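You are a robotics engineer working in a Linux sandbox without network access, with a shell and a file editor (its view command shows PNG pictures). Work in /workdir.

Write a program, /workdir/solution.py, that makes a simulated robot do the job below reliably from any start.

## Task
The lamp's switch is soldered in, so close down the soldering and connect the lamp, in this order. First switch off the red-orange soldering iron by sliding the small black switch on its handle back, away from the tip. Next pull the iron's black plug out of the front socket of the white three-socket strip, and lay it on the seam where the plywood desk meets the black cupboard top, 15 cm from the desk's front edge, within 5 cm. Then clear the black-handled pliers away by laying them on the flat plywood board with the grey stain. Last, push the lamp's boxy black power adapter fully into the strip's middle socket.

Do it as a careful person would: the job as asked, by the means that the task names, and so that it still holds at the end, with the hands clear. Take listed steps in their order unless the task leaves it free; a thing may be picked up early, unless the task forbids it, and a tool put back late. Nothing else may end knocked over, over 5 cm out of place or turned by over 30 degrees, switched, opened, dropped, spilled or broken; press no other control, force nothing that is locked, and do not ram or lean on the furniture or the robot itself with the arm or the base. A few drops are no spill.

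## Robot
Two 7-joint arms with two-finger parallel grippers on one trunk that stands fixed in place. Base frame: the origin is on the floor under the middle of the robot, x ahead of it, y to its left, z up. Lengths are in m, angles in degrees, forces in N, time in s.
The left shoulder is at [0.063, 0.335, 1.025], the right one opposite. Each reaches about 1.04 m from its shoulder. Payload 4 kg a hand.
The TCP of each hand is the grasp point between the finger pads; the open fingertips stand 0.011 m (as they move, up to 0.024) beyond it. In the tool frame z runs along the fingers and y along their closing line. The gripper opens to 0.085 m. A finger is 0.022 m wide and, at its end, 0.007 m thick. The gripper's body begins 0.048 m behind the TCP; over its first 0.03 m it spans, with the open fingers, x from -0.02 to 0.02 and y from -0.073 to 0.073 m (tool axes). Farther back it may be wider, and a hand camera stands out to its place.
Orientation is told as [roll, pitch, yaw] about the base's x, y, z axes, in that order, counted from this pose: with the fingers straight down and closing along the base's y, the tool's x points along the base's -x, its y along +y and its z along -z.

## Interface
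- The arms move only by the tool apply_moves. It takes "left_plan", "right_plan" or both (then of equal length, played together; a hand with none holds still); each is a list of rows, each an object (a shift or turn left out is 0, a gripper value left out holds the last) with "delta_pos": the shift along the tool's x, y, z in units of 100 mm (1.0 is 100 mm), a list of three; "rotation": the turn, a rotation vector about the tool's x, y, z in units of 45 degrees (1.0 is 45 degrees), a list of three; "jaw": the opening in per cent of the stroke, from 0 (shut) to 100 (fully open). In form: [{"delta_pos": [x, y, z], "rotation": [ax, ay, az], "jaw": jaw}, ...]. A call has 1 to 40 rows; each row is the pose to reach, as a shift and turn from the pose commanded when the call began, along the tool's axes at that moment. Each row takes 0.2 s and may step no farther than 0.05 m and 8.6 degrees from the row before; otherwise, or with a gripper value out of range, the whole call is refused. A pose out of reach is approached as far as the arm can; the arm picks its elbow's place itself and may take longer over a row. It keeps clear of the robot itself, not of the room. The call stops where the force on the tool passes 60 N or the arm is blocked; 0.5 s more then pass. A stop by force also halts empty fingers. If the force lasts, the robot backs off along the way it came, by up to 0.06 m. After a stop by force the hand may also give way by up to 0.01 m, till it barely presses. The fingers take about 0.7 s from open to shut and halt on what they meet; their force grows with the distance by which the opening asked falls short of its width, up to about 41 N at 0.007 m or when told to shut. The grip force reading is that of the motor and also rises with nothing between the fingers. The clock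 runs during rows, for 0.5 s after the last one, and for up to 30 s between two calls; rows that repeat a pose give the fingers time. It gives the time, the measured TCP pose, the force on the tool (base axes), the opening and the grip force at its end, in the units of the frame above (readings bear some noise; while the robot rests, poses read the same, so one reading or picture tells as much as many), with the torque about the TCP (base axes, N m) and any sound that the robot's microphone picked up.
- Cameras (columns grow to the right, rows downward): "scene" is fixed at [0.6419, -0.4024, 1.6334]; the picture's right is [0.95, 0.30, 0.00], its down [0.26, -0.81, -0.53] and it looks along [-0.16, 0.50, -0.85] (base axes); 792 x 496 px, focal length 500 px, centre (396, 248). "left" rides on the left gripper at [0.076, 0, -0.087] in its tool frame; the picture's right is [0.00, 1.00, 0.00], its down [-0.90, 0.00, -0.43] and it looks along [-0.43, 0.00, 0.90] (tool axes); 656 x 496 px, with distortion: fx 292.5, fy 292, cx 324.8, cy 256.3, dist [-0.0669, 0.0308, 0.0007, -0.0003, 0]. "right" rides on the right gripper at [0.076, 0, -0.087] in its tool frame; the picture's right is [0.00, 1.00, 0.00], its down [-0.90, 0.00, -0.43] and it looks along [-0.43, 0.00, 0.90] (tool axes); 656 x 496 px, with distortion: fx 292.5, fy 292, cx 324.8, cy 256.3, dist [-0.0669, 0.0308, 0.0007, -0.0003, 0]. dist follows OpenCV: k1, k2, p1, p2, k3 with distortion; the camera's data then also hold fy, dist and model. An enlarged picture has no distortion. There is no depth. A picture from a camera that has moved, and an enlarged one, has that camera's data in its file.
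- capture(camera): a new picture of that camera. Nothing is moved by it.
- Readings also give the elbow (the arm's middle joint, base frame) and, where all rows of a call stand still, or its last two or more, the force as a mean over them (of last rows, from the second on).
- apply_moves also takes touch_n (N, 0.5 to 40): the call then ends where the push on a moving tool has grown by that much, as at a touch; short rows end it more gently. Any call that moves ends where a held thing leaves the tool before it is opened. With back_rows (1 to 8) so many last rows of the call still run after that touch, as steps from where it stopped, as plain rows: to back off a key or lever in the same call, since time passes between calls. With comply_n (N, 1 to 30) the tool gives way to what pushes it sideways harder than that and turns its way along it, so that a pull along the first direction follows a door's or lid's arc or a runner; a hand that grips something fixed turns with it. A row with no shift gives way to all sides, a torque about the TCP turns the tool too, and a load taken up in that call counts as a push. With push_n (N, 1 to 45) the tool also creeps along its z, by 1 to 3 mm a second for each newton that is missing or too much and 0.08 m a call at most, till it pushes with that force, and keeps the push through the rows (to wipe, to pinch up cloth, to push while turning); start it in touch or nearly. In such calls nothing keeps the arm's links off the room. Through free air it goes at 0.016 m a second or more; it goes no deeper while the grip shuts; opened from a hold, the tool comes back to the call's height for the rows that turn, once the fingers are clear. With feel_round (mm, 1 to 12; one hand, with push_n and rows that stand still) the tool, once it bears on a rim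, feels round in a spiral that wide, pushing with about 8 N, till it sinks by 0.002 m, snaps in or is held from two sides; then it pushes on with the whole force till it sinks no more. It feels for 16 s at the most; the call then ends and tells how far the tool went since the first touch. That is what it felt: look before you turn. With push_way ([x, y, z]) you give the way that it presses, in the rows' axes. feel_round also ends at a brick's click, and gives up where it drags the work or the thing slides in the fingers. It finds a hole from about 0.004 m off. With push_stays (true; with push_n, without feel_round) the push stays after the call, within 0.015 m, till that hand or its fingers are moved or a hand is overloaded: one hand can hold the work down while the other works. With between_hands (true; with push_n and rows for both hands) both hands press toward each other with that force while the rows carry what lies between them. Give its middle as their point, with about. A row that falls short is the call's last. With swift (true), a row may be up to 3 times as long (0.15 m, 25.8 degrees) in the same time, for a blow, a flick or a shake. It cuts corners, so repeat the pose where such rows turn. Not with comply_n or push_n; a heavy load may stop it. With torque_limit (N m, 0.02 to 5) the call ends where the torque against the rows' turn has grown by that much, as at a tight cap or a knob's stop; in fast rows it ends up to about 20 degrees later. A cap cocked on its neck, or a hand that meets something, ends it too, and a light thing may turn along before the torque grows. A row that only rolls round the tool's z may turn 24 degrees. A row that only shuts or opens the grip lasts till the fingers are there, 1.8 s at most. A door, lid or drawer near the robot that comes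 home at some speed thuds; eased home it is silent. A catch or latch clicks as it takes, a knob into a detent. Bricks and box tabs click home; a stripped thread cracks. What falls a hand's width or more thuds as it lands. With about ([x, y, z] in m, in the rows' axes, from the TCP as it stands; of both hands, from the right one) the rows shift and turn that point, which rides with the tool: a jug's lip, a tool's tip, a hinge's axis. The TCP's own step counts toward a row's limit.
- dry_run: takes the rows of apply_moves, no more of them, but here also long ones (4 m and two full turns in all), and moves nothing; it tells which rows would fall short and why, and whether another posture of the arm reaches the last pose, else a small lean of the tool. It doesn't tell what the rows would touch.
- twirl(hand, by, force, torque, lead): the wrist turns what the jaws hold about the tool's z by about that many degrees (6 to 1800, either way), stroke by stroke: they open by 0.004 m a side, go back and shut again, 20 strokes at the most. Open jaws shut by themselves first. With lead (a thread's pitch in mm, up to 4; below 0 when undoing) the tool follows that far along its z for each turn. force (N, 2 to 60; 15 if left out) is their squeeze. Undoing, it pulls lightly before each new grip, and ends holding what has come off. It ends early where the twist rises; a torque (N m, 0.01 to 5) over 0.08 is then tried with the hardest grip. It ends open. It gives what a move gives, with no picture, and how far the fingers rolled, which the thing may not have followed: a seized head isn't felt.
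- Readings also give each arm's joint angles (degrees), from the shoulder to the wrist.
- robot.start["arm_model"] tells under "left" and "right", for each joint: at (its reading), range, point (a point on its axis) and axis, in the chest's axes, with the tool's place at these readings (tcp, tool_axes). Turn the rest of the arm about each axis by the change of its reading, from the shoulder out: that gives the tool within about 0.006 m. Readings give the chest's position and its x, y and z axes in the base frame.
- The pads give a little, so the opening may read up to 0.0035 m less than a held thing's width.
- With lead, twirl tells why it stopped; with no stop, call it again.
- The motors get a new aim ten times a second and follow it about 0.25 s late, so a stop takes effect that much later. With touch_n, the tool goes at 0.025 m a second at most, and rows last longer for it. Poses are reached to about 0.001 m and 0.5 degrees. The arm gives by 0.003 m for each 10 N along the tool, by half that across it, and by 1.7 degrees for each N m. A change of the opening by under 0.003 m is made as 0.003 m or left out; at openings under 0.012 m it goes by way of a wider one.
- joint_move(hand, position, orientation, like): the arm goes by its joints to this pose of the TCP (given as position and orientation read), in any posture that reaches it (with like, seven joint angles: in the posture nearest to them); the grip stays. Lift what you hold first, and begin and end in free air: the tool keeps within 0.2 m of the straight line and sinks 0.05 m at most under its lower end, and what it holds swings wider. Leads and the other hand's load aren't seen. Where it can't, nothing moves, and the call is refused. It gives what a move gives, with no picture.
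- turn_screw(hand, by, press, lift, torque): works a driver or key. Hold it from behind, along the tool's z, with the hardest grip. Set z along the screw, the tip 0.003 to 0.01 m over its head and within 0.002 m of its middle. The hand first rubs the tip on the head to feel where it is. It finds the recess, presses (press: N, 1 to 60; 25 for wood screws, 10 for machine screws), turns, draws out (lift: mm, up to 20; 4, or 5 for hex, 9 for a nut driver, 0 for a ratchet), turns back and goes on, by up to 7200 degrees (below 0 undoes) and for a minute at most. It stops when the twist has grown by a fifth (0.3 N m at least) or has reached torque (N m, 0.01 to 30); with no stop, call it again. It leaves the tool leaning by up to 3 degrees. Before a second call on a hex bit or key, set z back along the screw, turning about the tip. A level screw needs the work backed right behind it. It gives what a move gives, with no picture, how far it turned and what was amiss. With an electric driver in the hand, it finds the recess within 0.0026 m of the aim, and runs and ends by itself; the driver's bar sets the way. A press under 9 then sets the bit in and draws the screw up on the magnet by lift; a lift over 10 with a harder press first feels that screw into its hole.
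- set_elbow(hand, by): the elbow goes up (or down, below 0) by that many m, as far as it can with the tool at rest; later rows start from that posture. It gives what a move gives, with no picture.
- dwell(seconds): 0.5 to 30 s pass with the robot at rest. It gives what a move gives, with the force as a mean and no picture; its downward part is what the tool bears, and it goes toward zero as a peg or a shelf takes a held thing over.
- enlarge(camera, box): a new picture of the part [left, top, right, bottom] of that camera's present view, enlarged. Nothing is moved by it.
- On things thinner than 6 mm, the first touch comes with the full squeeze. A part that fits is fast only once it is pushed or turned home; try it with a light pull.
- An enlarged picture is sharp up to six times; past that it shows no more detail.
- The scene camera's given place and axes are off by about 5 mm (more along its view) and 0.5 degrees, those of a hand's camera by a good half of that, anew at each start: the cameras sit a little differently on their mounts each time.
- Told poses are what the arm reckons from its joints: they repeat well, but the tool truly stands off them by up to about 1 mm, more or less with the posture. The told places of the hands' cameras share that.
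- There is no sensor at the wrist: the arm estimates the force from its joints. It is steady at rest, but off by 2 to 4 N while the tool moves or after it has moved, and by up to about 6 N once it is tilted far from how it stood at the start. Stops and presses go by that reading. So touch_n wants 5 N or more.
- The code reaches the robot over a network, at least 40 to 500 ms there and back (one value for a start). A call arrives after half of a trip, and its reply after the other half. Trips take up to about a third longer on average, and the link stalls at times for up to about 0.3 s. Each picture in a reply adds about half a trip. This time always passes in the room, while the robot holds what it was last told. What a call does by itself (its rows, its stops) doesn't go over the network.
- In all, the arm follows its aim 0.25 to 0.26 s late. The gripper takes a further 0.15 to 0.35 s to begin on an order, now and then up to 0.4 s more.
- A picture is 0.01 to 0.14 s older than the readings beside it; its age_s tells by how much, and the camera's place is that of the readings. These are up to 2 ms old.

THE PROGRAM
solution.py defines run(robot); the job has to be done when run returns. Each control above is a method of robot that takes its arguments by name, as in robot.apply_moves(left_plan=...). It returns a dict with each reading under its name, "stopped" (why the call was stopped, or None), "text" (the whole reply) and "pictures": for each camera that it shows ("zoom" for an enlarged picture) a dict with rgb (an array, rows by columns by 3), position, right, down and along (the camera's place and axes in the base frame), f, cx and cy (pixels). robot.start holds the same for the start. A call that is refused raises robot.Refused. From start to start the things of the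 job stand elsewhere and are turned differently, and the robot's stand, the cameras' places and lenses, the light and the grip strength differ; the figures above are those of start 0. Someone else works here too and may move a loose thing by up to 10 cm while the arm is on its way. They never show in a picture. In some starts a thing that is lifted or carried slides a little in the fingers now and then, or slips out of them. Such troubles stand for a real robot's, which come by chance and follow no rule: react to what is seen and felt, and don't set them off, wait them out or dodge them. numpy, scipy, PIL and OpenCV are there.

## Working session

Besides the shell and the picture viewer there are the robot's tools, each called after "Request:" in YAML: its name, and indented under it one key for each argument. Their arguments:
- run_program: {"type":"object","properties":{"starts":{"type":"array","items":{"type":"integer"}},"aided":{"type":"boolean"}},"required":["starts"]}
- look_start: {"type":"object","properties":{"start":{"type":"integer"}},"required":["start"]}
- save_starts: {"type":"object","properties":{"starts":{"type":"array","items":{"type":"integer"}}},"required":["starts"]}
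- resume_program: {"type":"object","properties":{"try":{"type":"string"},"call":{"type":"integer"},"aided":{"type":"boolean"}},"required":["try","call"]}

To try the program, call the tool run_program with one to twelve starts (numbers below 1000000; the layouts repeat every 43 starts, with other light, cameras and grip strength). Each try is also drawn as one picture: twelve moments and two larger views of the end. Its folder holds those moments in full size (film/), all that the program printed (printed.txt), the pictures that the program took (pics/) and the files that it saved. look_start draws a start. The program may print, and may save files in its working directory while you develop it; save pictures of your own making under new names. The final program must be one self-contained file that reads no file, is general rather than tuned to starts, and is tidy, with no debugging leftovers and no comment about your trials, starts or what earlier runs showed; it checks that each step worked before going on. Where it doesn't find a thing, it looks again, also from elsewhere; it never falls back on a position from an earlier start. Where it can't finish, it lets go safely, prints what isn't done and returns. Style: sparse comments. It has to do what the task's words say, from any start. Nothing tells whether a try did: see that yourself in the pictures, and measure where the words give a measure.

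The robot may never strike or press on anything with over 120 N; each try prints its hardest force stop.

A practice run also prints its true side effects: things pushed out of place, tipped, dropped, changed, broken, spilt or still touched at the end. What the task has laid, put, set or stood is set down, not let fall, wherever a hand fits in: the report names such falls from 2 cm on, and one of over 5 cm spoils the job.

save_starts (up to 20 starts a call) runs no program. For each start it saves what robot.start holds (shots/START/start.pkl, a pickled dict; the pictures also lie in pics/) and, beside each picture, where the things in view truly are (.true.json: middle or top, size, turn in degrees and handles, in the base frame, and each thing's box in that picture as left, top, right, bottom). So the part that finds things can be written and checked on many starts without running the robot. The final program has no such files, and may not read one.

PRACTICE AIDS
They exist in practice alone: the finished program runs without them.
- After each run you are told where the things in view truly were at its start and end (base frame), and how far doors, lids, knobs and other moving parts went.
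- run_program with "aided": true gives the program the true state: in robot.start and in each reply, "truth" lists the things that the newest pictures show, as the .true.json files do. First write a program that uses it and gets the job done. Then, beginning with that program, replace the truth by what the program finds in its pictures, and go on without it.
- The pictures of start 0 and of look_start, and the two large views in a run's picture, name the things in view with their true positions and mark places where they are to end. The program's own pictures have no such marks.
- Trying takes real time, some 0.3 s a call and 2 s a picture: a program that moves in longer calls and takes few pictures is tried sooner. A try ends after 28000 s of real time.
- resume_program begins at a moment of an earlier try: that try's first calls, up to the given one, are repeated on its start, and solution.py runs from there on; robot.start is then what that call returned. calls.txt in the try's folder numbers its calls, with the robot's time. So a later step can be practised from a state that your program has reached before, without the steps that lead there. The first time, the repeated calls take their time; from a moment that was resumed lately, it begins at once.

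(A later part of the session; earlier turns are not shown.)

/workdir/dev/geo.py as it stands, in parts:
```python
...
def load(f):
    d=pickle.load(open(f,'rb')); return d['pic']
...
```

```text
    apply_moves right [0.42, -0.2201, 1.1297] [0.0, 12.2, 179.9] F [0.1, 0.4, 0.3] w 0.0851 j [13, 0, -7, 92, 4, 76, -21] 
    joint_move left [0.4224, 0.324, 1.1295] [-6.4, -6.2, 25.5] F [-1.2, -0.3, -2.1] w 0.0851 j [111, -36, 66, 93, 36, 93, 113] stopped (left hand): the arm was blocked (upper arm on something outsi
False
    apply_moves left [0.4224, 0.324, 1.1295] [-6.4, -6.3, 25.5] F [-1.0, 0.2, -1.8] w 0.0851 j [111, -36, 66, 93, 36, 93, 113] 
    apply_moves right [0.5801, -0.2204, 1.1289] [-0.1, 11.9, 179.9] F [0.4, 0.4, -1.3] w 0.0851 j [10, 22, -5, 65, 5, 81, -15] 
True
    apply_moves right [0.3499, -0.3002, 1.0996] [0.0, 12.0, 179.9] F [0.5, 0.4, 0.6] w 0.0851 j [4, -12, -2, 108, 1, 72, -7] 
    apply_moves left [0.58, 0.22, 1.13] [0.0, 12.2, -179.9] F [-2.0, -0.3, -1.0] w 0.0851 j [162, -27, 130, 67, 26, 84, -28] 
True
    apply_moves left [0.35, 0.2997, 1.1001] [0.0, 12.3, -179.9] F [0.7, -1.9, -1.0] w 0.0851 j [133, 18, 147, 109, -13, 74, 16] 
    apply_moves right [0.4903, -0.1988, 0.9651] [-0.1, -0.2, -180.0] F [1.7, -0.1, -0.8] w 0.0851 j [12, 24, -7, 92, 3, 64, -20] 
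pliers 0 True
    apply_moves right [0.6201, 0.0858, 0.9593] [0.1, 10.1, -150.1] F [-1.2, 0.5, -0.2] w 0.0851 j [33, 52, -12, 42, 11, 76, -12] 
board 10 True
    apply_moves right [0.3839, 0.0861, 0.9937] [-0.1, 0.0, 180.0] F [0.8, 0.3, -0.6] w 0.0851 j [48, 32, -7, 72, 4, 76, -55] 
iron 0 True
    apply_moves right [0.3497, -0.3012, 1.1002] [0.0, 12.0, 179.8] F [0.7, 0.1, 0.0] w 0.0851 j [20, -12, 10, 108, 5, 72, -12] 
    apply_moves left [0.3852, 0.0859, 0.9932] [-0.2, 0.0, -179.8] F [0.5, 0.0, -1.6] w 0.0851 j [170, -27, 116, 99, 25, 71, -61] 
iron 0 True
    apply_moves left [0.4333, 0.3258, 0.9795] [0.0, 0.0, -179.8] F [-2.3, -1.0, -1.7] w 0.0851 j [127, -25, 110, 106, 25, 67, -26] 
adapter 0 True
    apply_moves left [0.6171, 0.3599, 0.9853] [-0.1, -0.1, -179.8] F [-2.4, 0.5, -1.0] w 0.0851 j [149, -46, 122, 67, 38, 85, -20] 
strip 0 True
    apply_moves left [0.4412, 0.2802, 0.9558] [-0.2, 0.1, -179.8] F [-0.9, -0.7, -0.9] w 0.0851 j [138, -28, 114, 107, 28, 64, -35] 
seam 0 True

start 3: the program ran to its end; ended at 50 s after 37 calls; force stops 0; side effects: none; picture: runs/011_start3/film.png
truly, at the start (base frame, m): soldering iron switch middle [0.518, 0.046, 0.784], slid to 0.007 (shut 0.0, open 0.007); soldering iron plug middle [0.705, 0.36, 0.783], turned 180.0 degrees; flat-nose pliers middle [0.623, -0.199, 0.756], turned -90.0 degrees; plywood offcut middle [0.78, 0.12, 0.759], turned -90.0 degrees; lamp power adapter middle [0.566, 0.325, 0.77], turned -58.0 degrees; socket middle [0.795, 0.36, 0.776], turned 180.0 degrees; soldering iron cord middle [0.626, 0.486, 0.757]; wired switch rocker middle [0.492, -0.129, 0.765], turned to -8.0 degrees (shut -8.0, open 8.0); wired rocker switch middle [0.498, -0.122, 0.759], turned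 -36.0 degrees; soldering iron middle [0.52, 0.061, 0.766], turned -96.0 degrees; supply return wire middle [0.481, -0.107, 0.737]; lamp return wire middle [0.533, -0.089, 0.754]; switch wire middle [0.535, -0.094, 0.755]; threaded heat-shrink sleeve middle [0.479, -0.125, 0.732], turned 165.0 degrees; threaded heat-shrink sleeve middle [0.559, -0.09, 0.757], turned -147.0 degrees; threaded heat-shrink sleeve middle [0.555, -0.086, 0.753], turned -164.0 degrees
truly, at the end (base frame, m): soldering iron switch middle [0.518, 0.046, 0.784], slid to 0.007 (shut 0.0, open 0.007); soldering iron plug middle [0.705, 0.36, 0.783], turned 180.0 degrees; flat-nose pliers middle [0.623, -0.199, 0.756], turned -90.0 degrees; plywood offcut middle [0.78, 0.12, 0.759], turned -90.0 degrees; lamp power adapter middle [0.566, 0.325, 0.77], turned -58.0 degrees; socket middle [0.795, 0.36, 0.776], turned 180.0 degrees; soldering iron middle [0.52, 0.061, 0.766], turned -96.0 degrees; soldering iron cord middle [0.626, 0.486, 0.757]; solder wire middle [0.61, 0.066, 0.751]; solder spool middle [0.624, 0.007, 0.763], turned -20.0 degrees; supply lead middle [0.492, 0.11, 0.615]; heat gun plug middle [0.885, 0.36, 0.783], turned 180.0 degrees; wired switch rocker middle [0.492, -0.129, 0.765], turned to -8.0 degrees (shut -8.0, open 8.0); lamp lead fork middle [0.577, -0.071, 0.756], turned -131.0 degrees; wired rocker switch middle [0.498, -0.122, 0.759], turned -36.0 degrees; loose heat-shrink sleeve middle [0.663, -0.056, 0.752], turned -18.0 degrees
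truly, parts that move: soldering iron switch slides from 0 (shut) to 7 (open) mm: 7 at the start, 7 to 7 on the way, 7 at the end; wired switch rocker turns from -8 (shut) to 8 (open) degrees: -8 at the start, -8 to -8 on the way, -8 at the end; pliers handle turns from 0 (shut) to 44 (open) degrees: 41 at the start, 41 to 41 on the way, 41 at the end; heat gun switch slides from 0 (shut) to 9 (open) mm: 0 at the start, 0 to 0 on the way, 0 at the end; pine drawer slides from 0 (shut) to 360 (open) mm: 0 at the start, 0 to 0 on the way, 0 at the end
    joint_move right [0.4197, -0.2196, 1.1299] [0.2, 11.7, -179.8] F [-0.4, 0.8, -1.5] w 0.0853 j [5, 1, -16, 92, 4, 77, -21] 
True
    apply_moves right [0.4198, -0.2195, 1.1299] [0.2, 11.7, -179.8] F [-0.3, 0.8, -1.5] w 0.0853 j [5, 1, -16, 92, 4, 77, -21] 
    joint_move left [0.4203, 0.2199, 1.1302] [0.1, 11.8, -179.8] F [-0.2, -0.9, -0.8] w 0.0853 j [19, 0, -1, 92, 4, 77, -21] 
True
    apply_moves left [0.4204, 0.22, 1.1301] [0.1, 11.8, -179.8] F [-0.3, -1.0, -0.8] w 0.0853 j [19, 0, -1, 92, 4, 77, -21] 
    apply_moves right [0.5804, -0.2213, 1.1309] [-0.2, 12.2, 179.7] F [-0.2, 0.1, 0.4] w 0.0853 j [6, 22, -13, 65, 8, 82, -18] 
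True
    apply_moves right [0.3496, -0.2996, 1.099] [-0.2, 12.2, 179.7] F [-1.4, 1.5, 1.1] w 0.0853 j [-4, -12, -8, 108, -1, 71, -5] 
    apply_moves left [0.5796, 0.2199, 1.1298] [0.2, 12.1, 179.8] F [0.0, 0.0, -1.7] w 0.0853 j [14, 21, 1, 66, 2, 81, -13] 
True
    apply_moves left [0.3504, 0.3007, 1.0999] [0.2, 12.3, 179.8] F [0.1, -0.9, -1.3] w 0.0853 j [10, -12, 2, 108, 2, 72, -8] 
    apply_moves right [0.5914, -0.1993, 0.9667] [-0.3, 0.4, 179.7] F [0.2, 0.5, -0.7] w 0.0853 j [7, 36, -11, 71, 7, 73, -19] 
pliers 0 True
    apply_moves right [0.7075, 0.0765, 0.9556] [0.2, 15.4, -150.3] F [-0.3, 1.0, -1.6] w 0.0853 j [30, 62, -14, 23, 14, 80, -6] 
    apply_moves right [0.7056, 0.0766, 0.954] [-0.2, 15.1, -150.0] F [-0.8, 0.3, 0.9] w 0.0853 j [30, 62, -14, 23, 14, 80, -5] 
board 15 True
    apply_moves right [0.4844, 0.0848, 0.9947] [0.0, -0.1, 179.9] F [-1.2, 0.5, -1.5] w 0.0853 j [39, 43, -12, 54, 8, 84, -49] 
iron 0 True
    apply_moves right [0.3509, -0.302, 1.1004] [-0.1, 12.0, -179.8] F [-1.2, 1.4, -0.8] w 0.0853 j [9, -12, 2, 108, 2, 72, -7] 
    apply_moves right [0.3502, -0.2999, 1.1] [0.0, 11.9, -179.8] F [-1.1, 1.7, -1.0] w 0.0853 j [9, -12, 2, 108, 2, 72, -8] 
    apply_moves left [0.4848, 0.0856, 0.9934] [-0.3, 0.2, 179.8] F [-0.6, -0.2, -0.9] w 0.0853 j [25, 28, -8, 81, 4, 72, -33] 
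iron 0 True
    apply_moves left [0.534, 0.3254, 0.9801] [-0.3, 0.1, 179.9] F [-0.6, -1.5, -1.0] w 0.0853 j [-2, 26, -4, 86, 2, 68, -2] 
adapter 0 True
    apply_moves left [0.7178, 0.3589, 0.9869] [-0.3, 0.1, 179.8] F [-0.9, -0.8, -1.8] w 0.0853 j [-3, 55, -2, 29, 2, 95, 2] 
strip 0 True
    apply_moves left [0.542, 0.28, 0.9564] [-0.4, 0.3, 179.9] F [-0.3, -0.7, -1.5] w 0.0853 j [4, 28, -4, 86, 2, 65, -8] 
seam 0 True

start 4: the program ran to its end; ended at 58 s after 35 calls; force stops 0; side effects: none; picture: runs/011_start4/film.png
truly, at the start (base frame, m): soldering iron switch middle [0.418, 0.046, 0.784], slid to 0.007 (shut 0.0, open 0.007); soldering iron plug middle [0.605, 0.36, 0.783], turned -180.0 degrees; flat-nose pliers middle [0.524, -0.199, 0.756], turned -90.0 degrees; plywood offcut middle [0.68, 0.12, 0.759], turned -90.0 degrees; lamp power adapter middle [0.466, 0.325, 0.77], turned -58.0 degrees; socket middle [0.695, 0.36, 0.776], turned 180.0 degrees; soldering iron middle [0.42, 0.061, 0.766], turned -96.0 degrees; wired switch rocker middle [0.392, -0.129, 0.765], turned to -8.0 degrees (shut -8.0, open 8.0); wired rocker switch middle [0.398, -0.122, 0.759], turned -36.0 degrees; lamp return wire middle [0.433, -0.089, 0.754]; switch wire middle [0.435, -0.094, 0.755]; threaded heat-shrink sleeve middle [0.459, -0.089, 0.757], turned -147.0 degrees; threaded heat-shrink sleeve middle [0.455, -0.085, 0.753], turned -164.0 degrees; lamp lead fork middle [0.477, -0.071, 0.756], turned -131.0 degrees; solder spool middle [0.524, 0.007, 0.763], turned -20.0 degrees; supply return wire middle [0.381, -0.107, 0.737]
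truly, at the end (base frame, m): soldering iron switch middle [0.418, 0.046, 0.784], slid to 0.007 (shut 0.0, open 0.007); soldering iron plug middle [0.605, 0.36, 0.783], turned -180.0 degrees; flat-nose pliers middle [0.524, -0.199, 0.756], turned -90.0 degrees; plywood offcut middle [0.68, 0.12, 0.759], turned -90.0 degrees; lamp power adapter middle [0.466, 0.325, 0.77], turned -58.0 degrees; socket middle [0.695, 0.36, 0.776], turned 180.0 degrees; soldering iron middle [0.42, 0.061, 0.766], turned -96.0 degrees; soldering iron cord middle [0.526, 0.486, 0.757]; solder wire middle [0.51, 0.066, 0.751]; solder spool middle [0.524, 0.007, 0.763], turned -20.0 degrees; wooden stick middle [0.46, -0.39, 0.752], turned -76.0 degrees; wired switch rocker middle [0.392, -0.129, 0.765], turned to -8.0 degrees (shut -8.0, open 8.0); wired rocker switch middle [0.398, -0.122, 0.759], turned -36.0 degrees; supply lead middle [0.392, 0.111, 0.615]; pliers handle middle [0.518, -0.26, 0.755], turned to 41.0 degrees (shut 0.0, open 44.0); heat gun plug middle [0.785, 0.36, 0.783], turned 180.0 degrees
truly, parts that move: soldering iron switch slides from 0 (shut) to 7 (open) mm: 7 at the start, 7 to 7 on the way, 7 at the end; wired switch rocker turns from -8 (shut) to 8 (open) degrees: -8 at the start, -8 to -8 on the way, -8 at the end; pliers handle turns from 0 (shut) to 44 (open) degrees: 41 at the start, 41 to 41 on the way, 41 at the end; spare switch rocker turns from -8 (shut) to 8 (open) degrees: -8 at the start, -8 to -8 on the way, -8 at the end; heat gun switch slides from 0 (shut) to 9 (open) mm: 0 at the start, 0 to 0 on the way, 0 at the end
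    joint_move right [0.4198, -0.2205, 1.1303] [0.0, 12.0, -180.0] F [1.5, 1.8, -1.2] w 0.0851 j [17, 0, -3, 92, 4, 76, -21] 
True
    apply_moves right [0.4198, -0.2204, 1.1302] [0.0, 12.0, -180.0] F [1.4, 1.8, -1.1] w 0.0851 j [17, 0, -3, 92, 4, 76, -21] 
    joint_move left [0.4199, 0.2203, 1.1304] [0.0, 11.9, -179.9] F [-0.3, 2.0, 0.2] w 0.0851 j [18, 0, -2, 92, 4, 77, -21] 
True
    apply_moves left [0.4199, 0.2204, 1.1302] [0.1, 11.9, -179.9] F [-0.5, 2.1, 0.1] w 0.0851 j [18, 0, -2, 92, 4, 77, -21] 
    apply_moves right [0.5805, -0.2198, 1.129] [0.1, 11.9, -180.0] F [0.3, 0.6, -1.5] w 0.0851 j [13, 22, 0, 65, 3, 81, -14] 
True
    apply_moves right [0.35, -0.2996, 1.0996] [0.0, 12.1, -180.0] F [0.8, 0.0, -0.4] w 0.0851 j [9, -12, 1, 108, 2, 72, -8] 
    apply_moves left [0.5808, 0.22, 1.1293] [0.1, 11.8, -179.8] F [1.5, 0.6, 0.0] w 0.0851 j [14, 22, 1, 65, 2, 82, -13] 
True
    apply_moves left [0.3499, 0.3, 1.0994] [0.1, 12.0, -179.9] F [0.8, -0.7, -0.4] w 0.0851 j [10, -12, 2, 108, 2, 72, -8] 
    apply_moves right [0.4919, -0.1986, 0.9661] [0.0, 0.0, 179.9] F [-0.8, 0.0, -1.8] w 0.0851 j [15, 24, -3, 92, 1, 64, -18] 
pliers 0 True
    apply_moves right [0.62, 0.0859, 0.959] [0.0, 10.0, -150.0] F [1.2, 0.6, -0.5] w 0.0851 j [34, 52, -9, 42, 9, 76, -10] 
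board 10 True
    apply_moves right [0.385, 0.0866, 0.9933] [0.0, 0.2, 179.8] F [0.8, 1.3, -0.7] w 0.0851 j [50, 32, -4, 72, 2, 75, -54] 
iron 0 True
    apply_moves right [0.3499, -0.2995, 1.0995] [0.0, 12.1, 180.0] F [0.0, 2.2, -0.2] w 0.0851 j [24, -12, 13, 108, 5, 72, -13] 
    apply_moves left [0.3847, 0.0853, 0.9932] [0.1, 0.1, -179.9] F [1.4, 2.2, -0.8] w 0.0851 j [26, 17, -14, 97, 4, 66, -41] 
iron 0 True
    apply_moves left [0.4335, 0.3253, 0.9797] [0.1, 0.1, 180.0] F [0.6, 0.4, 0.1] w 0.0851 j [-3, 13, -4, 104, 1, 62, -1] 
adapter 0 True
    apply_moves left [0.6182, 0.3592, 0.9854] [0.1, 0.0, 180.0] F [0.4, 1.4, 0.1] w 0.0851 j [-4, 37, -2, 66, 1, 78, 2] 
strip 0 True
    apply_moves left [0.4417, 0.2794, 0.9557] [0.1, 0.1, 180.0] F [0.9, 0.4, -1.6] w 0.0851 j [4, 16, -4, 105, 1, 58, -9] 
seam 0 True

start 7: the program ran to its end; ended at 58 s after 35 calls; force stops 0; side effects: none; picture: runs/011_start7/film.png
truly, at the start (base frame, m): soldering iron switch middle [0.418, -0.004, 0.784], slid to 0.007 (shut 0.0, open 0.007); soldering iron plug middle [0.605, 0.31, 0.783], turned 180.0 degrees; flat-nose pliers middle [0.523, -0.249, 0.756], turned -90.0 degrees; plywood offcut middle [0.68, 0.07, 0.759], turned -90.0 degrees; lamp power adapter middle [0.466, 0.275, 0.77], turned -58.0 degrees; socket middle [0.695, 0.31, 0.776], turned 180.0 degrees; lamp lead fork middle [0.477, -0.121, 0.756], turned -131.0 degrees; solder spool middle [0.524, -0.043, 0.763], turned -20.0 degrees; loose heat-shrink sleeve middle [0.563, -0.106, 0.752], turned -18.0 degrees; threaded heat-shrink sleeve middle [0.458, -0.14, 0.757], turned -147.0 degrees; threaded heat-shrink sleeve middle [0.455, -0.136, 0.753], turned -164.0 degrees; switch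 wire middle [0.435, -0.144, 0.755]; lamp return wire middle [0.433, -0.139, 0.754]; wired switch rocker middle [0.392, -0.179, 0.765], turned to -8.0 degrees (shut -8.0, open 8.0); wired rocker switch middle [0.398, -0.172, 0.759], turned -36.0 degrees; solder wire middle [0.51, 0.016, 0.751]
truly, at the end (base frame, m): soldering iron switch middle [0.418, -0.004, 0.784], slid to 0.007 (shut 0.0, open 0.007); soldering iron plug middle [0.605, 0.31, 0.783], turned 180.0 degrees; flat-nose pliers middle [0.523, -0.249, 0.756], turned -90.0 degrees; plywood offcut middle [0.68, 0.07, 0.759], turned -90.0 degrees; lamp power adapter middle [0.466, 0.275, 0.77], turned -58.0 degrees; socket middle [0.695, 0.31, 0.776], turned 180.0 degrees; soldering iron middle [0.42, 0.011, 0.766], turned -96.0 degrees; soldering iron cord middle [0.526, 0.436, 0.757]; solder wire middle [0.51, 0.016, 0.751]; solder spool middle [0.524, -0.043, 0.763], turned -20.0 degrees; wired switch rocker middle [0.392, -0.179, 0.765], turned to -8.0 degrees (shut -8.0, open 8.0); wired rocker switch middle [0.398, -0.172, 0.759], turned -36.0 degrees; pliers handle middle [0.518, -0.31, 0.755], turned to 41.0 degrees (shut 0.0, open 44.0); supply lead middle [0.392, 0.06, 0.615]; twisted wire joint middle [0.383, -0.138, 0.751], turned 134.0 degrees; switch wire middle [0.435, -0.144, 0.755]
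truly, parts that move: soldering iron switch slides from 0 (shut) to 7 (open) mm: 7 at the start, 7 to 7 on the way, 7 at the end; wired switch rocker turns from -8 (shut) to 8 (open) degrees: -8 at the start, -8 to -8 on the way, -8 at the end; pliers handle turns from 0 (shut) to 44 (open) degrees: 41 at the start, 41 to 41 on the way, 41 at the end; heat gun switch slides from 0 (shut) to 9 (open) mm: 0 at the start, 0 to 0 on the way, 0 at the end
    joint_move right [0.42, -0.2195, 1.1303] [0.2, 11.9, -179.9] F [0.4, -0.9, 0.1] w 0.0851 j [7, 1, -14, 92, 5, 77, -21] 
True
    apply_moves right [0.42, -0.2195, 1.1303] [0.2, 11.9, -179.9] F [0.3, -1.1, 0.0] w 0.0851 j [7, 1, -14, 92, 5, 77, -21] 
    joint_move left [0.42, 0.2195, 1.1301] [-0.3, 12.1, 179.7] F [-0.4, -1.8, 0.2] w 0.0851 j [19, 0, -1, 92, 4, 76, -21] 
True
    apply_moves left [0.42, 0.2196, 1.13] [-0.2, 12.0, 179.8] F [-0.3, -1.8, 0.3] w 0.0851 j [19, 0, -1, 92, 4, 76, -21] 
    apply_moves right [0.5806, -0.2208, 1.1292] [-0.2, 12.0, 180.0] F [0.8, 0.3, -2.2] w 0.0851 j [6, 22, -11, 65, 7, 81, -17] 
True
    apply_moves right [0.3497, -0.3003, 1.0991] [-0.2, 12.2, 179.9] F [0.1, 0.0, 0.3] w 0.0851 j [-2, -12, -7, 108, -1, 72, -4] 
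    apply_moves left [0.58, 0.2219, 1.1294] [0.4, 11.9, -179.6] F [-1.0, 0.1, 1.4] w 0.0851 j [14, 22, 2, 66, 2, 81, -13] 
True
    apply_moves left [0.3495, 0.3005, 1.0994] [0.5, 12.0, -179.6] F [-0.9, -0.9, -0.9] w 0.0851 j [10, -12, 3, 108, 2, 72, -8] 
    apply_moves right [0.4906, -0.2483, 0.9652] [-0.2, 0.1, 179.9] F [-0.8, -0.1, 2.4] w 0.0851 j [3, 22, -10, 94, 4, 63, -14] 
pliers 0 True
    apply_moves right [0.6361, 0.0446, 0.9659] [-0.3, 5.1, -150.0] F [0.6, 1.3, -0.2] w 0.0851 j [29, 56, -14, 33, 12, 87, -7] 
board 5 True
    apply_moves right [0.3851, 0.036, 0.9949] [-0.1, 0.1, 179.9] F [0.5, -0.6, 0.4] w 0.0851 j [41, 27, -12, 81, 6, 72, -53] 
iron 0 True
    apply_moves right [0.3498, -0.3007, 1.0994] [-0.3, 12.1, 179.7] F [-1.5, 2.3, 0.3] w 0.0851 j [15, -12, 6, 108, 3, 72, -10] 
    apply_moves left [0.3852, 0.0357, 0.9944] [0.2, -0.3, -179.5] F [-0.2, -0.8, 2.6] w 0.0851 j [30, 21, -16, 91, 6, 69, -48] 
iron 0 True
    apply_moves left [0.4324, 0.2755, 0.9794] [0.3, -0.3, -179.5] F [-0.9, -1.4, -0.5] w 0.0851 j [2, 14, -8, 104, 2, 63, -10] 
adapter 0 True
    apply_moves left [0.6165, 0.3103, 0.9848] [0.2, -0.3, -179.5] F [0.3, -0.9, -0.3] w 0.0851 j [-1, 37, -5, 66, 3, 78, -4] 
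strip 0 True
    apply_moves left [0.4417, 0.2302, 0.956] [0.2, -0.2, -179.5] F [-2.4, 0.0, -0.5] w 0.0851 j [8, 18, -8, 103, 2, 59, -17] 
seam 0 True

start 11: the program ran to its end; ended at 53 s after 35 calls; force stops 0; side effects: none; picture: runs/011_start11/film.png
truly, at the start (base frame, m): soldering iron switch middle [0.518, 0.046, 0.784], slid to 0.007 (shut 0.0, open 0.007); soldering iron plug middle [0.705, 0.36, 0.783], turned -180.0 degrees; flat-nose pliers middle [0.624, -0.199, 0.756], turned -90.0 degrees; plywood offcut middle [0.78, 0.12, 0.759], turned -90.0 degrees; lamp power adapter middle [0.566, 0.325, 0.77], turned -58.0 degrees; socket middle [0.795, 0.36, 0.776], turned 180.0 degrees; wired switch rocker middle [0.492, -0.129, 0.765], turned to -8.0 degrees (shut -8.0, open 8.0); twisted wire joint middle [0.483, -0.088, 0.751], turned 134.0 degrees; wired rocker switch middle [0.498, -0.122, 0.759], turned -36.0 degrees; lamp return wire middle [0.533, -0.089, 0.754]; switch wire middle [0.535, -0.094, 0.755]; threaded heat-shrink sleeve middle [0.559, -0.089, 0.757], turned -147.0 degrees; threaded heat-shrink sleeve middle [0.555, -0.085, 0.753], turned -164.0 degrees; supply return wire middle [0.481, -0.107, 0.737]; soldering iron middle [0.52, 0.061, 0.766], turned -96.0 degrees; lamp lead fork middle [0.577, -0.071, 0.756], turned -131.0 degrees
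truly, at the end (base frame, m): soldering iron switch middle [0.518, 0.046, 0.784], slid to 0.007 (shut 0.0, open 0.007); soldering iron plug middle [0.705, 0.36, 0.783], turned -180.0 degrees; flat-nose pliers middle [0.624, -0.199, 0.756], turned -90.0 degrees; plywood offcut middle [0.78, 0.12, 0.759], turned -90.0 degrees; lamp power adapter middle [0.566, 0.325, 0.77], turned -58.0 degrees; socket middle [0.795, 0.36, 0.776], turned 180.0 degrees; soldering iron middle [0.52, 0.061, 0.766], turned -96.0 degrees; soldering iron cord middle [0.626, 0.486, 0.757]; solder wire middle [0.61, 0.066, 0.751]; solder spool middle [0.624, 0.007, 0.763], turned -20.0 degrees; supply lead middle [0.492, 0.111, 0.615]; wired switch rocker middle [0.492, -0.129, 0.765], turned to -8.0 degrees (shut -8.0, open 8.0); lamp lead fork middle [0.577, -0.071, 0.756], turned -131.0 degrees; wired rocker switch middle [0.498, -0.122, 0.759], turned -36.0 degrees; loose heat-shrink sleeve middle [0.663, -0.056, 0.752], turned -18.0 degrees; wooden stick middle [0.56, -0.39, 0.752], turned -76.0 degrees
truly, parts that move: soldering iron switch slides from 0 (shut) to 7 (open) mm: 7 at the start, 7 to 7 on the way, 7 at the end; wired switch rocker turns from -8 (shut) to 8 (open) degrees: -8 at the start, -8 to -8 on the way, -8 at the end; pliers handle turns from 0 (shut) to 44 (open) degrees: 41 at the start, 41 to 41 on the way, 41 at the end; heat gun switch slides from 0 (shut) to 9 (open) mm: 0 at the start, 0 to 0 on the way, 0 at the end; pine drawer slides from 0 (shut) to 360 (open) mm: 0 at the start, 0 to 0 on the way, 0 at the end
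    joint_move right [0.4202, -0.2194, 1.1301] [0.2, 12.0, -179.8] F [1.7, 1.1, 0.1] w 0.0851 j [10, 0, -10, 92, 5, 76, -21] 
True
    apply_moves right [0.4202, -0.2195, 1.1301] [0.2, 12.1, -179.8] F [1.7, 1.1, 0.0] w 0.0851 j [10, 0, -10, 92, 5, 76, -21] 
    joint_move left [0.4199, 0.22, 1.1299] [0.0, 11.9, 180.0] F [0.2, -0.3, 1.1] w 0.0851 j [20, 0, 0, 92, 4, 76, -21] 
True
    apply_moves left [0.4197, 0.2199, 1.1301] [0.1, 11.9, 180.0] F [0.3, -0.4, 1.2] w 0.0851 j [20, 0, 0, 92, 4, 76, -21] 
    apply_moves right [0.5799, -0.221, 1.1293] [-0.4, 11.9, 179.6] F [0.8, 1.5, 0.7] w 0.0851 j [9, 22, -7, 65, 6, 81, -16] 
True
    apply_moves right [0.3493, -0.3004, 1.0994] [-0.5, 12.1, 179.5] F [1.4, 0.2, -0.5] w 0.0851 j [1, -12, -4, 108, 0, 72, -6] 
    apply_moves left [0.5803, 0.2204, 1.1303] [0.1, 11.8, -180.0] F [0.0, -0.2, 1.4] w 0.0851 j [15, 22, 3, 65, 1, 82, -12] 
True
    apply_moves left [0.3498, 0.3003, 1.1003] [0.1, 12.0, -180.0] F [1.3, -1.2, 1.3] w 0.0851 j [12, -12, 4, 108, 2, 72, -9] 
    apply_moves right [0.5908, -0.1996, 0.9657] [0.0, -0.1, 179.8] F [0.4, 1.9, -0.4] w 0.0851 j [10, 36, -7, 71, 4, 73, -17] 
pliers 0 True
    apply_moves right [0.6913, 0.0682, 0.9454] [0.0, 20.1, -150.2] F [-0.1, 0.7, 0.1] w 0.0851 j [28, 52, -11, 47, 12, 61, -8] 
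board 20 True
    apply_moves right [0.4854, 0.086, 0.9955] [-0.1, 0.0, 179.9] F [0.8, 0.4, -0.5] w 0.0851 j [42, 42, -6, 54, 4, 84, -46] 
iron 0 True
    apply_moves right [0.3495, -0.3001, 1.0999] [-0.5, 12.0, 179.8] F [1.4, 2.0, 1.1] w 0.0851 j [16, -12, 7, 108, 3, 72, -10] 
    apply_moves left [0.4852, 0.0853, 0.9936] [-0.2, 0.2, 179.9] F [-0.8, -0.3, 0.7] w 0.0851 j [26, 27, -7, 81, 4, 72, -33] 
iron 0 True
    apply_moves left [0.533, 0.326, 0.9804] [0.0, 0.2, 179.9] F [0.2, -1.6, 1.0] w 0.0851 j [-1, 25, -3, 86, 1, 68, -1] 
adapter 0 True
    apply_moves left [0.7169, 0.3604, 0.9859] [0.0, 0.2, 180.0] F [-0.2, 0.6, 0.5] w 0.0851 j [-3, 55, -1, 30, 1, 95, 3] 
strip 0 True
    apply_moves left [0.5419, 0.2806, 0.9564] [-0.1, 0.3, 179.9] F [1.5, -0.6, 0.7] w 0.0851 j [4, 28, -2, 87, 1, 65, -7] 
seam 0 True

start 13: the program ran to its end; ended at 51 s after 35 calls; force stops 0; side effects: none; picture: runs/011_start13/film.png
truly, at the start (base frame, m): soldering iron switch middle [0.518, -0.004, 0.784], slid to 0.007 (shut 0.0, open 0.007); soldering iron plug middle [0.705, 0.31, 0.783], turned -180.0 degrees; flat-nose pliers middle [0.624, -0.249, 0.756], turned -90.0 degrees; plywood offcut middle [0.78, 0.07, 0.759], turned -90.0 degrees; lamp power adapter middle [0.566, 0.275, 0.77], turned -58.0 degrees; socket middle [0.795, 0.31, 0.776], turned 180.0 degrees; wired switch rocker middle [0.492, -0.179, 0.765], turned to -8.0 degrees (shut -8.0, open 8.0); wired rocker switch middle [0.498, -0.172, 0.759], turned -36.0 degrees; switch wire middle [0.535, -0.144, 0.755]; lamp return wire middle [0.533, -0.139, 0.754]; threaded heat-shrink sleeve middle [0.559, -0.139, 0.757], turned -147.0 degrees; threaded heat-shrink sleeve middle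 [0.555, -0.135, 0.753], turned -164.0 degrees; switch feed wire middle [0.487, -0.173, 0.741]; supply return wire middle [0.481, -0.157, 0.737]; lamp lead fork middle [0.577, -0.121, 0.756], turned -131.0 degrees; soldering iron middle [0.52, 0.011, 0.766], turned -96.0 degrees
truly, at the end (base frame, m): soldering iron switch middle [0.518, -0.004, 0.784], slid to 0.007 (shut 0.0, open 0.007); soldering iron plug middle [0.705, 0.31, 0.783], turned -180.0 degrees; flat-nose pliers middle [0.624, -0.249, 0.756], turned -90.0 degrees; plywood offcut middle [0.78, 0.07, 0.759], turned -90.0 degrees; lamp power adapter middle [0.566, 0.275, 0.77], turned -58.0 degrees; socket middle [0.795, 0.31, 0.776], turned 180.0 degrees; soldering iron middle [0.52, 0.011, 0.766], turned -96.0 degrees; soldering iron cord middle [0.626, 0.436, 0.757]; solder wire middle [0.61, 0.016, 0.751]; solder spool middle [0.624, -0.043, 0.763], turned -20.0 degrees; wired switch rocker middle [0.492, -0.179, 0.765], turned to -8.0 degrees (shut -8.0, open 8.0); supply lead middle [0.492, 0.061, 0.615]; heat gun plug middle [0.885, 0.31, 0.783], turned 180.0 degrees; wired rocker switch middle [0.498, -0.172, 0.759], turned -36.0 degrees; twisted wire joint middle [0.483, -0.138, 0.751], turned 134.0 degrees; lamp lead fork middle [0.577, -0.121, 0.756], turned -131.0 degrees
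truly, parts that move: soldering iron switch slides from 0 (shut) to 7 (open) mm: 7 at the start, 7 to 7 on the way, 7 at the end; wired switch rocker turns from -8 (shut) to 8 (open) degrees: -8 at the start, -8 to -8 on the way, -8 at the end; pliers handle turns from 0 (shut) to 44 (open) degrees: 41 at the start, 41 to 41 on the way, 41 at the end; heat gun switch slides from 0 (shut) to 9 (open) mm: 0 at the start, 0 to 0 on the way, 0 at the end; pine drawer slides from 0 (shut) to 360 (open) mm: 0 at the start, 0 to 0 on the way, 0 at the end
    joint_move right [0.4203, -0.2196, 1.1303] [0.1, 11.9, -180.0] F [0.6, 1.0, -1.2] w 0.0851 j [5, 1, -15, 92, 5, 77, -21] 
True
    apply_moves right [0.4203, -0.2197, 1.1302] [0.2, 11.9, 180.0] F [0.5, 0.9, -1.3] w 0.0851 j [5, 1, -15, 92, 5, 77, -21] 
    joint_move left [0.4195, 0.22, 1.1303] [-0.2, 12.0, 179.8] F [0.3, -1.7, -1.0] w 0.0851 j [1, 1, -20, 92, 5, 77, -21] 
True
    apply_moves left [0.4195, 0.22, 1.1301] [-0.2, 11.9, 179.8] F [0.3, -1.6, -1.0] w 0.0851 j [1, 1, -20, 92, 5, 77, -21] 
    apply_moves right [0.5797, -0.2201, 1.129] [0.1, 12.0, 180.0] F [-1.2, 1.5, -1.9] w 0.0851 j [6, 22, -13, 65, 8, 82, -18] 
True
    apply_moves right [0.3496, -0.2999, 1.0994] [0.0, 12.2, 180.0] F [2.0, 1.1, -1.2] w 0.0851 j [-4, -12, -8, 108, -1, 72, -5] 
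    apply_moves left [0.5805, 0.2208, 1.129] [0.2, 11.7, -179.6] F [-2.0, -0.4, 0.2] w 0.0851 j [3, 23, -17, 65, 10, 82, -19] 
True
    apply_moves left [0.3495, 0.2999, 1.0995] [0.3, 12.0, -179.6] F [-0.1, -2.1, 0.6] w 0.0851 j [-8, -12, -11, 108, -2, 72, -3] 
    apply_moves right [0.591, -0.2493, 0.9657] [0.1, -0.1, 179.8] F [-0.8, 2.0, -0.8] w 0.0851 j [4, 35, -9, 73, 5, 72, -13] 
pliers 0 True
    apply_moves right [0.7056, 0.0267, 0.9536] [0.0, 14.8, -150.0] F [-0.5, 0.6, -0.4] w 0.0851 j [25, 56, -13, 37, 12, 73, -3] 
board 15 True
    apply_moves right [0.4843, 0.0358, 0.9947] [-0.3, 0.3, -180.0] F [1.2, 2.3, -0.7] w 0.0851 j [35, 37, -10, 64, 6, 79, -45] 
iron 0 True
    apply_moves right [0.3496, -0.3008, 1.0993] [-0.4, 12.2, -179.9] F [-0.8, 0.9, -1.3] w 0.0851 j [11, -12, 3, 108, 2, 72, -8] 
    apply_moves left [0.4862, 0.0356, 0.9937] [0.2, 0.0, -179.6] F [-1.0, -1.1, -0.1] w 0.0851 j [19, 33, -27, 74, 15, 76, -46] 
iron 0 True
    apply_moves left [0.5328, 0.2749, 0.9791] [0.3, 0.0, -179.7] F [-1.7, -1.9, -0.9] w 0.0851 j [-10, 28, -26, 85, 12, 70, -18] 
adapter 0 True
    apply_moves left [0.717, 0.3106, 0.9843] [0.2, -0.1, -179.7] F [-0.8, -1.7, -0.2] w 0.0851 j [-3, 56, -20, 30, 16, 96, -7] 
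strip 0 True
    apply_moves left [0.5414, 0.2297, 0.9563] [0.2, 0.1, -179.7] F [1.2, -2.1, 0.5] w 0.0851 j [-4, 31, -24, 84, 13, 67, -23] 
seam 0 True

start 16: the program ran to its end; ended at 63 s after 35 calls; force stops 0; side effects: none; picture: runs/011_start16/film.png
truly, at the start (base frame, m): soldering iron switch middle [0.468, 0.046, 0.784], slid to 0.007 (shut 0.0, open 0.007); soldering iron plug middle [0.655, 0.36, 0.783], turned -180.0 degrees; flat-nose pliers middle [0.574, -0.199, 0.756], turned -90.0 degrees; plywood offcut middle [0.73, 0.12, 0.759], turned -90.0 degrees; lamp power adapter middle [0.516, 0.325, 0.77], turned -58.0 degrees; socket middle [0.745, 0.36, 0.776], turned 180.0 degrees; threaded heat-shrink sleeve middle [0.509, -0.089, 0.757], turned -147.0 degrees; lamp lead fork middle [0.527, -0.071, 0.756], turned -131.0 degrees; threaded heat-shrink sleeve middle [0.505, -0.085, 0.753], turned -164.0 degrees; switch wire middle [0.485, -0.094, 0.755]; lamp return wire middle [0.483, -0.089, 0.754]; wired switch rocker middle [0.442, -0.129, 0.765], turned to -8.0 degrees (shut -8.0, open 8.0); wired rocker switch middle [0.448, -0.122, 0.759], turned -36.0 degrees; solder spool middle [0.574, 0.007, 0.763], turned -20.0 degrees; loose heat-shrink sleeve middle [0.613, -0.056, 0.752], turned -18.0 degrees; twisted wire joint middle [0.433, -0.088, 0.751], turned 134.0 degrees
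truly, at the end (base frame, m): soldering iron switch middle [0.468, 0.046, 0.784], slid to 0.007 (shut 0.0, open 0.007); soldering iron plug middle [0.655, 0.36, 0.783], turned -180.0 degrees; flat-nose pliers middle [0.574, -0.199, 0.756], turned -90.0 degrees; plywood offcut middle [0.73, 0.12, 0.759], turned -90.0 degrees; lamp power adapter middle [0.516, 0.325, 0.77], turned -58.0 degrees; socket middle [0.745, 0.36, 0.776], turned 180.0 degrees; soldering iron middle [0.47, 0.061, 0.766], turned -96.0 degrees; soldering iron cord middle [0.576, 0.486, 0.757]; solder wire middle [0.56, 0.066, 0.751]; solder spool middle [0.574, 0.007, 0.763], turned -20.0 degrees; supply lead middle [0.442, 0.111, 0.615]; wired switch rocker middle [0.442, -0.129, 0.765], turned to -8.0 degrees (shut -8.0, open 8.0); heat gun plug middle [0.835, 0.36, 0.783], turned 180.0 degrees; wooden stick middle [0.51, -0.39, 0.752], turned -76.0 degrees; wired rocker switch middle [0.448, -0.122, 0.759], turned -36.0 degrees; lamp lead fork middle [0.527, -0.071, 0.756], turned -131.0 degrees
truly, parts that move: soldering iron switch slides from 0 (shut) to 7 (open) mm: 7 at the start, 7 to 7 on the way, 7 at the end; wired switch rocker turns from -8 (shut) to 8 (open) degrees: -8 at the start, -8 to -8 on the way, -8 at the end; pliers handle turns from 0 (shut) to 44 (open) degrees: 41 at the start, 41 to 41 on the way, 41 at the end; heat gun switch slides from 0 (shut) to 9 (open) mm: 0 at the start, 0 to 0 on the way, 0 at the end; pine drawer slides from 0 (shut) to 360 (open) mm: 0 at the start, 0 to 0 on the way, 0 at the end
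    joint_move right [0.4199, -0.2198, 1.13] [0.1, 12.0, 180.0] F [-0.5, -0.6, 0.2] w 0.0853 j [0, 1, -20, 92, 5, 76, -21] 
True
    apply_moves right [0.4199, -0.2198, 1.13] [0.1, 12.0, 180.0] F [-0.5, -0.6, 0.2] w 0.0853 j [0, 1, -20, 92, 5, 76, -21] 
    joint_move left [0.42, 0.2199, 1.1299] [0.1, 12.0, 180.0] F [1.7, 0.2, 0.0] w 0.0853 j [13, 0, -7, 92, 4, 76, -21] 
True
    apply_moves left [0.4201, 0.22, 1.1297] [0.1, 11.9, -180.0] F [1.7, 0.2, 0.2] w 0.0853 j [13, 0, -7, 92, 4, 76, -21] 
    apply_moves right [0.5806, -0.2197, 1.1293] [0.1, 11.9, 180.0] F [0.4, -0.5, 0.9] w 0.0853 j [1, 23, -22, 65, 13, 82, -20] 
True
    apply_moves right [0.3495, -0.3, 1.1] [0.1, 12.0, 180.0] F [-0.1, -0.2, -0.5] w 0.0853 j [-12, -12, -15, 108, -2, 72, -2] 
    apply_moves left [0.5799, 0.2208, 1.1297] [0.1, 11.8, -180.0] F [-0.9, 0.0, -0.9] w 0.0853 j [7, 22, -10, 65, 7, 82, -16] 
True
    apply_moves left [0.3498, 0.3005, 1.1004] [0.1, 12.0, -180.0] F [1.6, 0.0, 0.4] w 0.0853 j [-1, -12, -6, 108, 0, 72, -5] 
    apply_moves right [0.5408, -0.1985, 0.9655] [0.1, -0.3, -180.0] F [-0.1, 0.6, 0.4] w 0.0853 j [2, 32, -22, 81, 12, 70, -25] 
pliers 0 True
    apply_moves right [0.6554, 0.077, 0.9538] [0.1, 15.1, -149.7] F [-1.2, 0.3, 0.3] w 0.0853 j [27, 53, -23, 44, 22, 70, -14] 
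board 15 True
    apply_moves right [0.4348, 0.0862, 0.995] [0.0, 0.2, 179.9] F [-0.5, 0.8, -1.4] w 0.0853 j [38, 38, -21, 64, 13, 80, -56] 
iron 0 True
    apply_moves right [0.3503, -0.3003, 1.1] [-0.1, 11.7, -179.9] F [1.0, 0.6, 0.2] w 0.0853 j [3, -11, -3, 108, 1, 72, -6] 
    apply_moves left [0.4348, 0.0861, 0.9933] [-0.1, -0.2, -180.0] F [1.1, 0.2, 0.7] w 0.0853 j [19, 23, -21, 89, 8, 70, -41] 
iron 0 True
    apply_moves left [0.4827, 0.3263, 0.9806] [0.0, -0.1, -179.9] F [0.8, -0.8, -0.5] w 0.0853 j [-10, 20, -14, 95, 5, 65, -5] 
adapter 0 True
    apply_moves left [0.6666, 0.3607, 0.9861] [0.0, -0.2, -180.0] F [0.2, -0.7, -0.1] w 0.0853 j [-8, 45, -12, 50, 8, 85, -2] 
strip 0 True
    apply_moves left [0.4918, 0.28, 0.9559] [0.0, 0.0, -180.0] F [1.9, 1.1, -0.6] w 0.0853 j [-4, 23, -14, 96, 6, 62, -12] 
seam 0 True

start 26: the program ran to its end; ended at 45 s after 35 calls; force stops 0; side effects: none; picture: runs/011_start26/film.png
truly, at the start (base frame, m): soldering iron switch middle [0.468, -0.054, 0.784], slid to 0.007 (shut 0.0, open 0.007); soldering iron plug middle [0.655, 0.26, 0.783], turned -180.0 degrees; flat-nose pliers middle [0.574, -0.299, 0.756], turned -90.0 degrees; plywood offcut middle [0.73, 0.02, 0.759], turned -90.0 degrees; lamp power adapter middle [0.516, 0.225, 0.77], turned -58.0 degrees; socket middle [0.745, 0.26, 0.776], turned 180.0 degrees; pliers handle middle [0.568, -0.36, 0.755], turned to 41.0 degrees (shut 0.0, open 44.0); wired switch rocker middle [0.442, -0.229, 0.765], turned to -8.0 degrees (shut -8.0, open 8.0); wired rocker switch middle [0.448, -0.222, 0.759], turned -36.0 degrees; switch wire middle [0.485, -0.194, 0.755]; threaded heat-shrink sleeve middle [0.509, -0.189, 0.757], turned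 -147.0 degrees; lamp return wire middle [0.483, -0.189, 0.754]; threaded heat-shrink sleeve middle [0.505, -0.185, 0.753], turned -164.0 degrees; wooden stick middle [0.51, -0.49, 0.752], turned -76.0 degrees; lamp lead fork middle [0.527, -0.171, 0.756], turned -131.0 degrees; twisted wire joint middle [0.433, -0.188, 0.751], turned 134.0 degrees
truly, at the end (base frame, m): soldering iron switch middle [0.468, -0.054, 0.784], slid to 0.007 (shut 0.0, open 0.007); soldering iron plug middle [0.655, 0.26, 0.783], turned -180.0 degrees; flat-nose pliers middle [0.574, -0.299, 0.756], turned -90.0 degrees; plywood offcut middle [0.73, 0.02, 0.759], turned -90.0 degrees; lamp power adapter middle [0.516, 0.225, 0.77], turned -58.0 degrees; socket middle [0.745, 0.26, 0.776], turned 180.0 degrees; soldering iron middle [0.47, -0.039, 0.766], turned -96.0 degrees; soldering iron cord middle [0.576, 0.386, 0.757]; solder wire middle [0.56, -0.034, 0.751]; solder spool middle [0.574, -0.093, 0.763], turned -20.0 degrees; wired switch rocker middle [0.442, -0.229, 0.765], turned to -8.0 degrees (shut -8.0, open 8.0); wired rocker switch middle [0.448, -0.222, 0.759], turned -36.0 degrees; twisted wire joint middle [0.433, -0.188, 0.751], turned 134.0 degrees; supply return wire middle [0.431, -0.207, 0.737]; threaded heat-shrink sleeve middle [0.429, -0.224, 0.732], turned 165.0 degrees; switch wire middle [0.485, -0.194, 0.755]
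truly, parts that move: soldering iron switch slides from 0 (shut) to 7 (open) mm: 7 at the start, 7 to 7 on the way, 7 at the end; pliers handle turns from 0 (shut) to 44 (open) degrees: 41 at the start, 41 to 41 on the way, 41 at the end; wired switch rocker turns from -8 (shut) to 8 (open) degrees: -8 at the start, -8 to -8 on the way, -8 at the end; heat gun switch slides from 0 (shut) to 9 (open) mm: 0 at the start, 0 to 0 on the way, 0 at the end
    joint_move right [0.4202, -0.2203, 1.1297] [-0.2, 11.9, -179.8] F [0.8, -0.9, -4.2] w 0.0852 j [-3, 1, -23, 92, 4, 76, -20] 
True
    apply_moves right [0.4203, -0.2202, 1.1296] [-0.2, 11.9, -179.8] F [0.7, -0.8, -4.2] w 0.0852 j [-3, 1, -23, 92, 4, 76, -20] 
    joint_move left [0.4198, 0.2197, 1.1302] [-0.1, 12.0, 179.8] F [2.1, -0.7, 1.5] w 0.0852 j [-3, 1, -24, 91, 5, 76, -21] 
True
    apply_moves left [0.4199, 0.2198, 1.1302] [-0.1, 12.0, 179.8] F [2.2, -0.8, 1.6] w 0.0852 j [-3, 1, -24, 91, 5, 76, -21] 
    apply_moves right [0.5804, -0.221, 1.13] [0.3, 11.8, 179.8] F [0.6, -1.5, -1.1] w 0.0852 j [1, 23, -20, 64, 12, 83, -20] 
True
    apply_moves right [0.349, -0.2995, 1.1006] [0.2, 12.0, 179.8] F [0.7, -2.4, -1.3] w 0.0852 j [-11, -12, -14, 108, -2, 72, -3] 
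    apply_moves left [0.4351, 0.2193, 1.1314] [0.0, 11.9, 179.9] F [0.8, 0.6, 0.7] w 0.0852 j [-3, 3, -24, 89, 6, 77, -21] stopped in row 2 (left hand): the arm was blocked; the commanded pose 
False
    apply_moves left [0.4292, 0.2243, 1.1268] [0.0, 11.9, 179.9] F [0.9, -0.7, 1.8] w 0.0852 j [-4, 2, -23, 91, 5, 76, -20] stopped in row 2 (left hand): the arm was blocked (upper arm on someth
    apply_moves right [0.5405, -0.3001, 0.9657] [0.3, -0.2, 179.6] F [0.6, -0.2, 0.6] w 0.0852 j [-5, 28, -14, 85, 7, 68, -10] 
pliers 0 True
    apply_moves right [0.6715, -0.0156, 0.9591] [0.2, 9.7, -150.1] F [0.6, -1.5, -1.1] w 0.0852 j [21, 51, -18, 45, 15, 76, -4] 
board 10 True
    apply_moves right [0.4355, -0.0148, 0.9937] [0.0, 0.2, 179.9] F [0.3, -4.2, -2.3] w 0.0852 j [30, 28, -15, 80, 8, 72, -46] 
iron 0 True
    apply_moves right [0.3494, -0.2997, 1.1001] [0.0, 11.8, 179.8] F [1.0, -2.9, -0.7] w 0.0852 j [7, -12, 0, 108, 2, 72, -8] 
    apply_moves left [0.4341, -0.0138, 0.9942] [0.1, -0.1, 179.8] F [1.3, -0.9, 1.9] w 0.0852 j [26, 32, -28, 76, 15, 75, -54] 
iron 0 True
    apply_moves left [0.4825, 0.2262, 0.9799] [0.0, 0.0, 179.8] F [0.6, -1.1, 1.6] w 0.0852 j [-6, 23, -27, 93, 11, 67, -24] 
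adapter 0 True
    apply_moves left [0.6659, 0.261, 0.9853] [0.0, -0.1, 179.8] F [-0.9, -1.8, 2.6] w 0.0852 j [-2, 47, -22, 50, 16, 86, -14] 
strip 0 True
    apply_moves left [0.4903, 0.1803, 0.9565] [0.0, 0.0, 179.8] F [2.7, -0.6, 1.9] w 0.0852 j [2, 27, -26, 92, 13, 64, -30] 
seam 0 True
```

```bash
cd /workdir && ls runs/011_start2/film; grep -h "blocked" runs/011_start2/calls.txt runs/011_start15/calls.txt | cut -c1-400; python3 - <<'E'
import pickle
for s in [2,6,14,26,15,24,3,13]:
    st=pickle.load(open(f'shots/{s}/start.pkl','rb'))
    print(s,st['pictures']['scene']['position'],st['left_elbow'],st['right_elbow'])
E
```

```text
00_0s.png
01_9s.png
02_9s.png
03_17s.png
04_22s.png
05_24s.png
06_24s.png
07_31s.png
08_38s.png
09_46s.png
10_46s.png
11_48s.png
2 [1.0922 0.3031 1.5192] [0.114, 0.096, 1.3709] [0.2481, -0.515, 1.3529]
6 [ 1.0237 -0.0212  1.6646] [-0.1421, 0.3351, 1.3941] [-0.142, -0.3348, 1.3939]
14 [ 1.0763 -0.5013  1.3704] [0.1541, 0.0429, 1.3181] [0.2219, -0.1992, 1.3911]
26 [ 1.0305 -0.1262  1.6079] [0.1589, 0.037, 1.3098] [0.2271, -0.48, 1.3812]
15 [ 0.733  -0.5267  1.5371] [0.2499, 0.519, 1.3501] [0.163, -0.264, 1.4269]
24 [1.266  0.5447 1.7063] [0.2211, 0.5611, 1.3379] [0.2121, -0.2741, 1.413]
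3 [ 1.2902 -0.081   1.374 ] [0.2361, 0.227, 1.393] [0.162, -0.2559, 1.4259]
13 [ 0.6607 -0.5185  1.5878] [0.191, 0.4141, 1.416] [0.202, -0.317, 1.4208]
```

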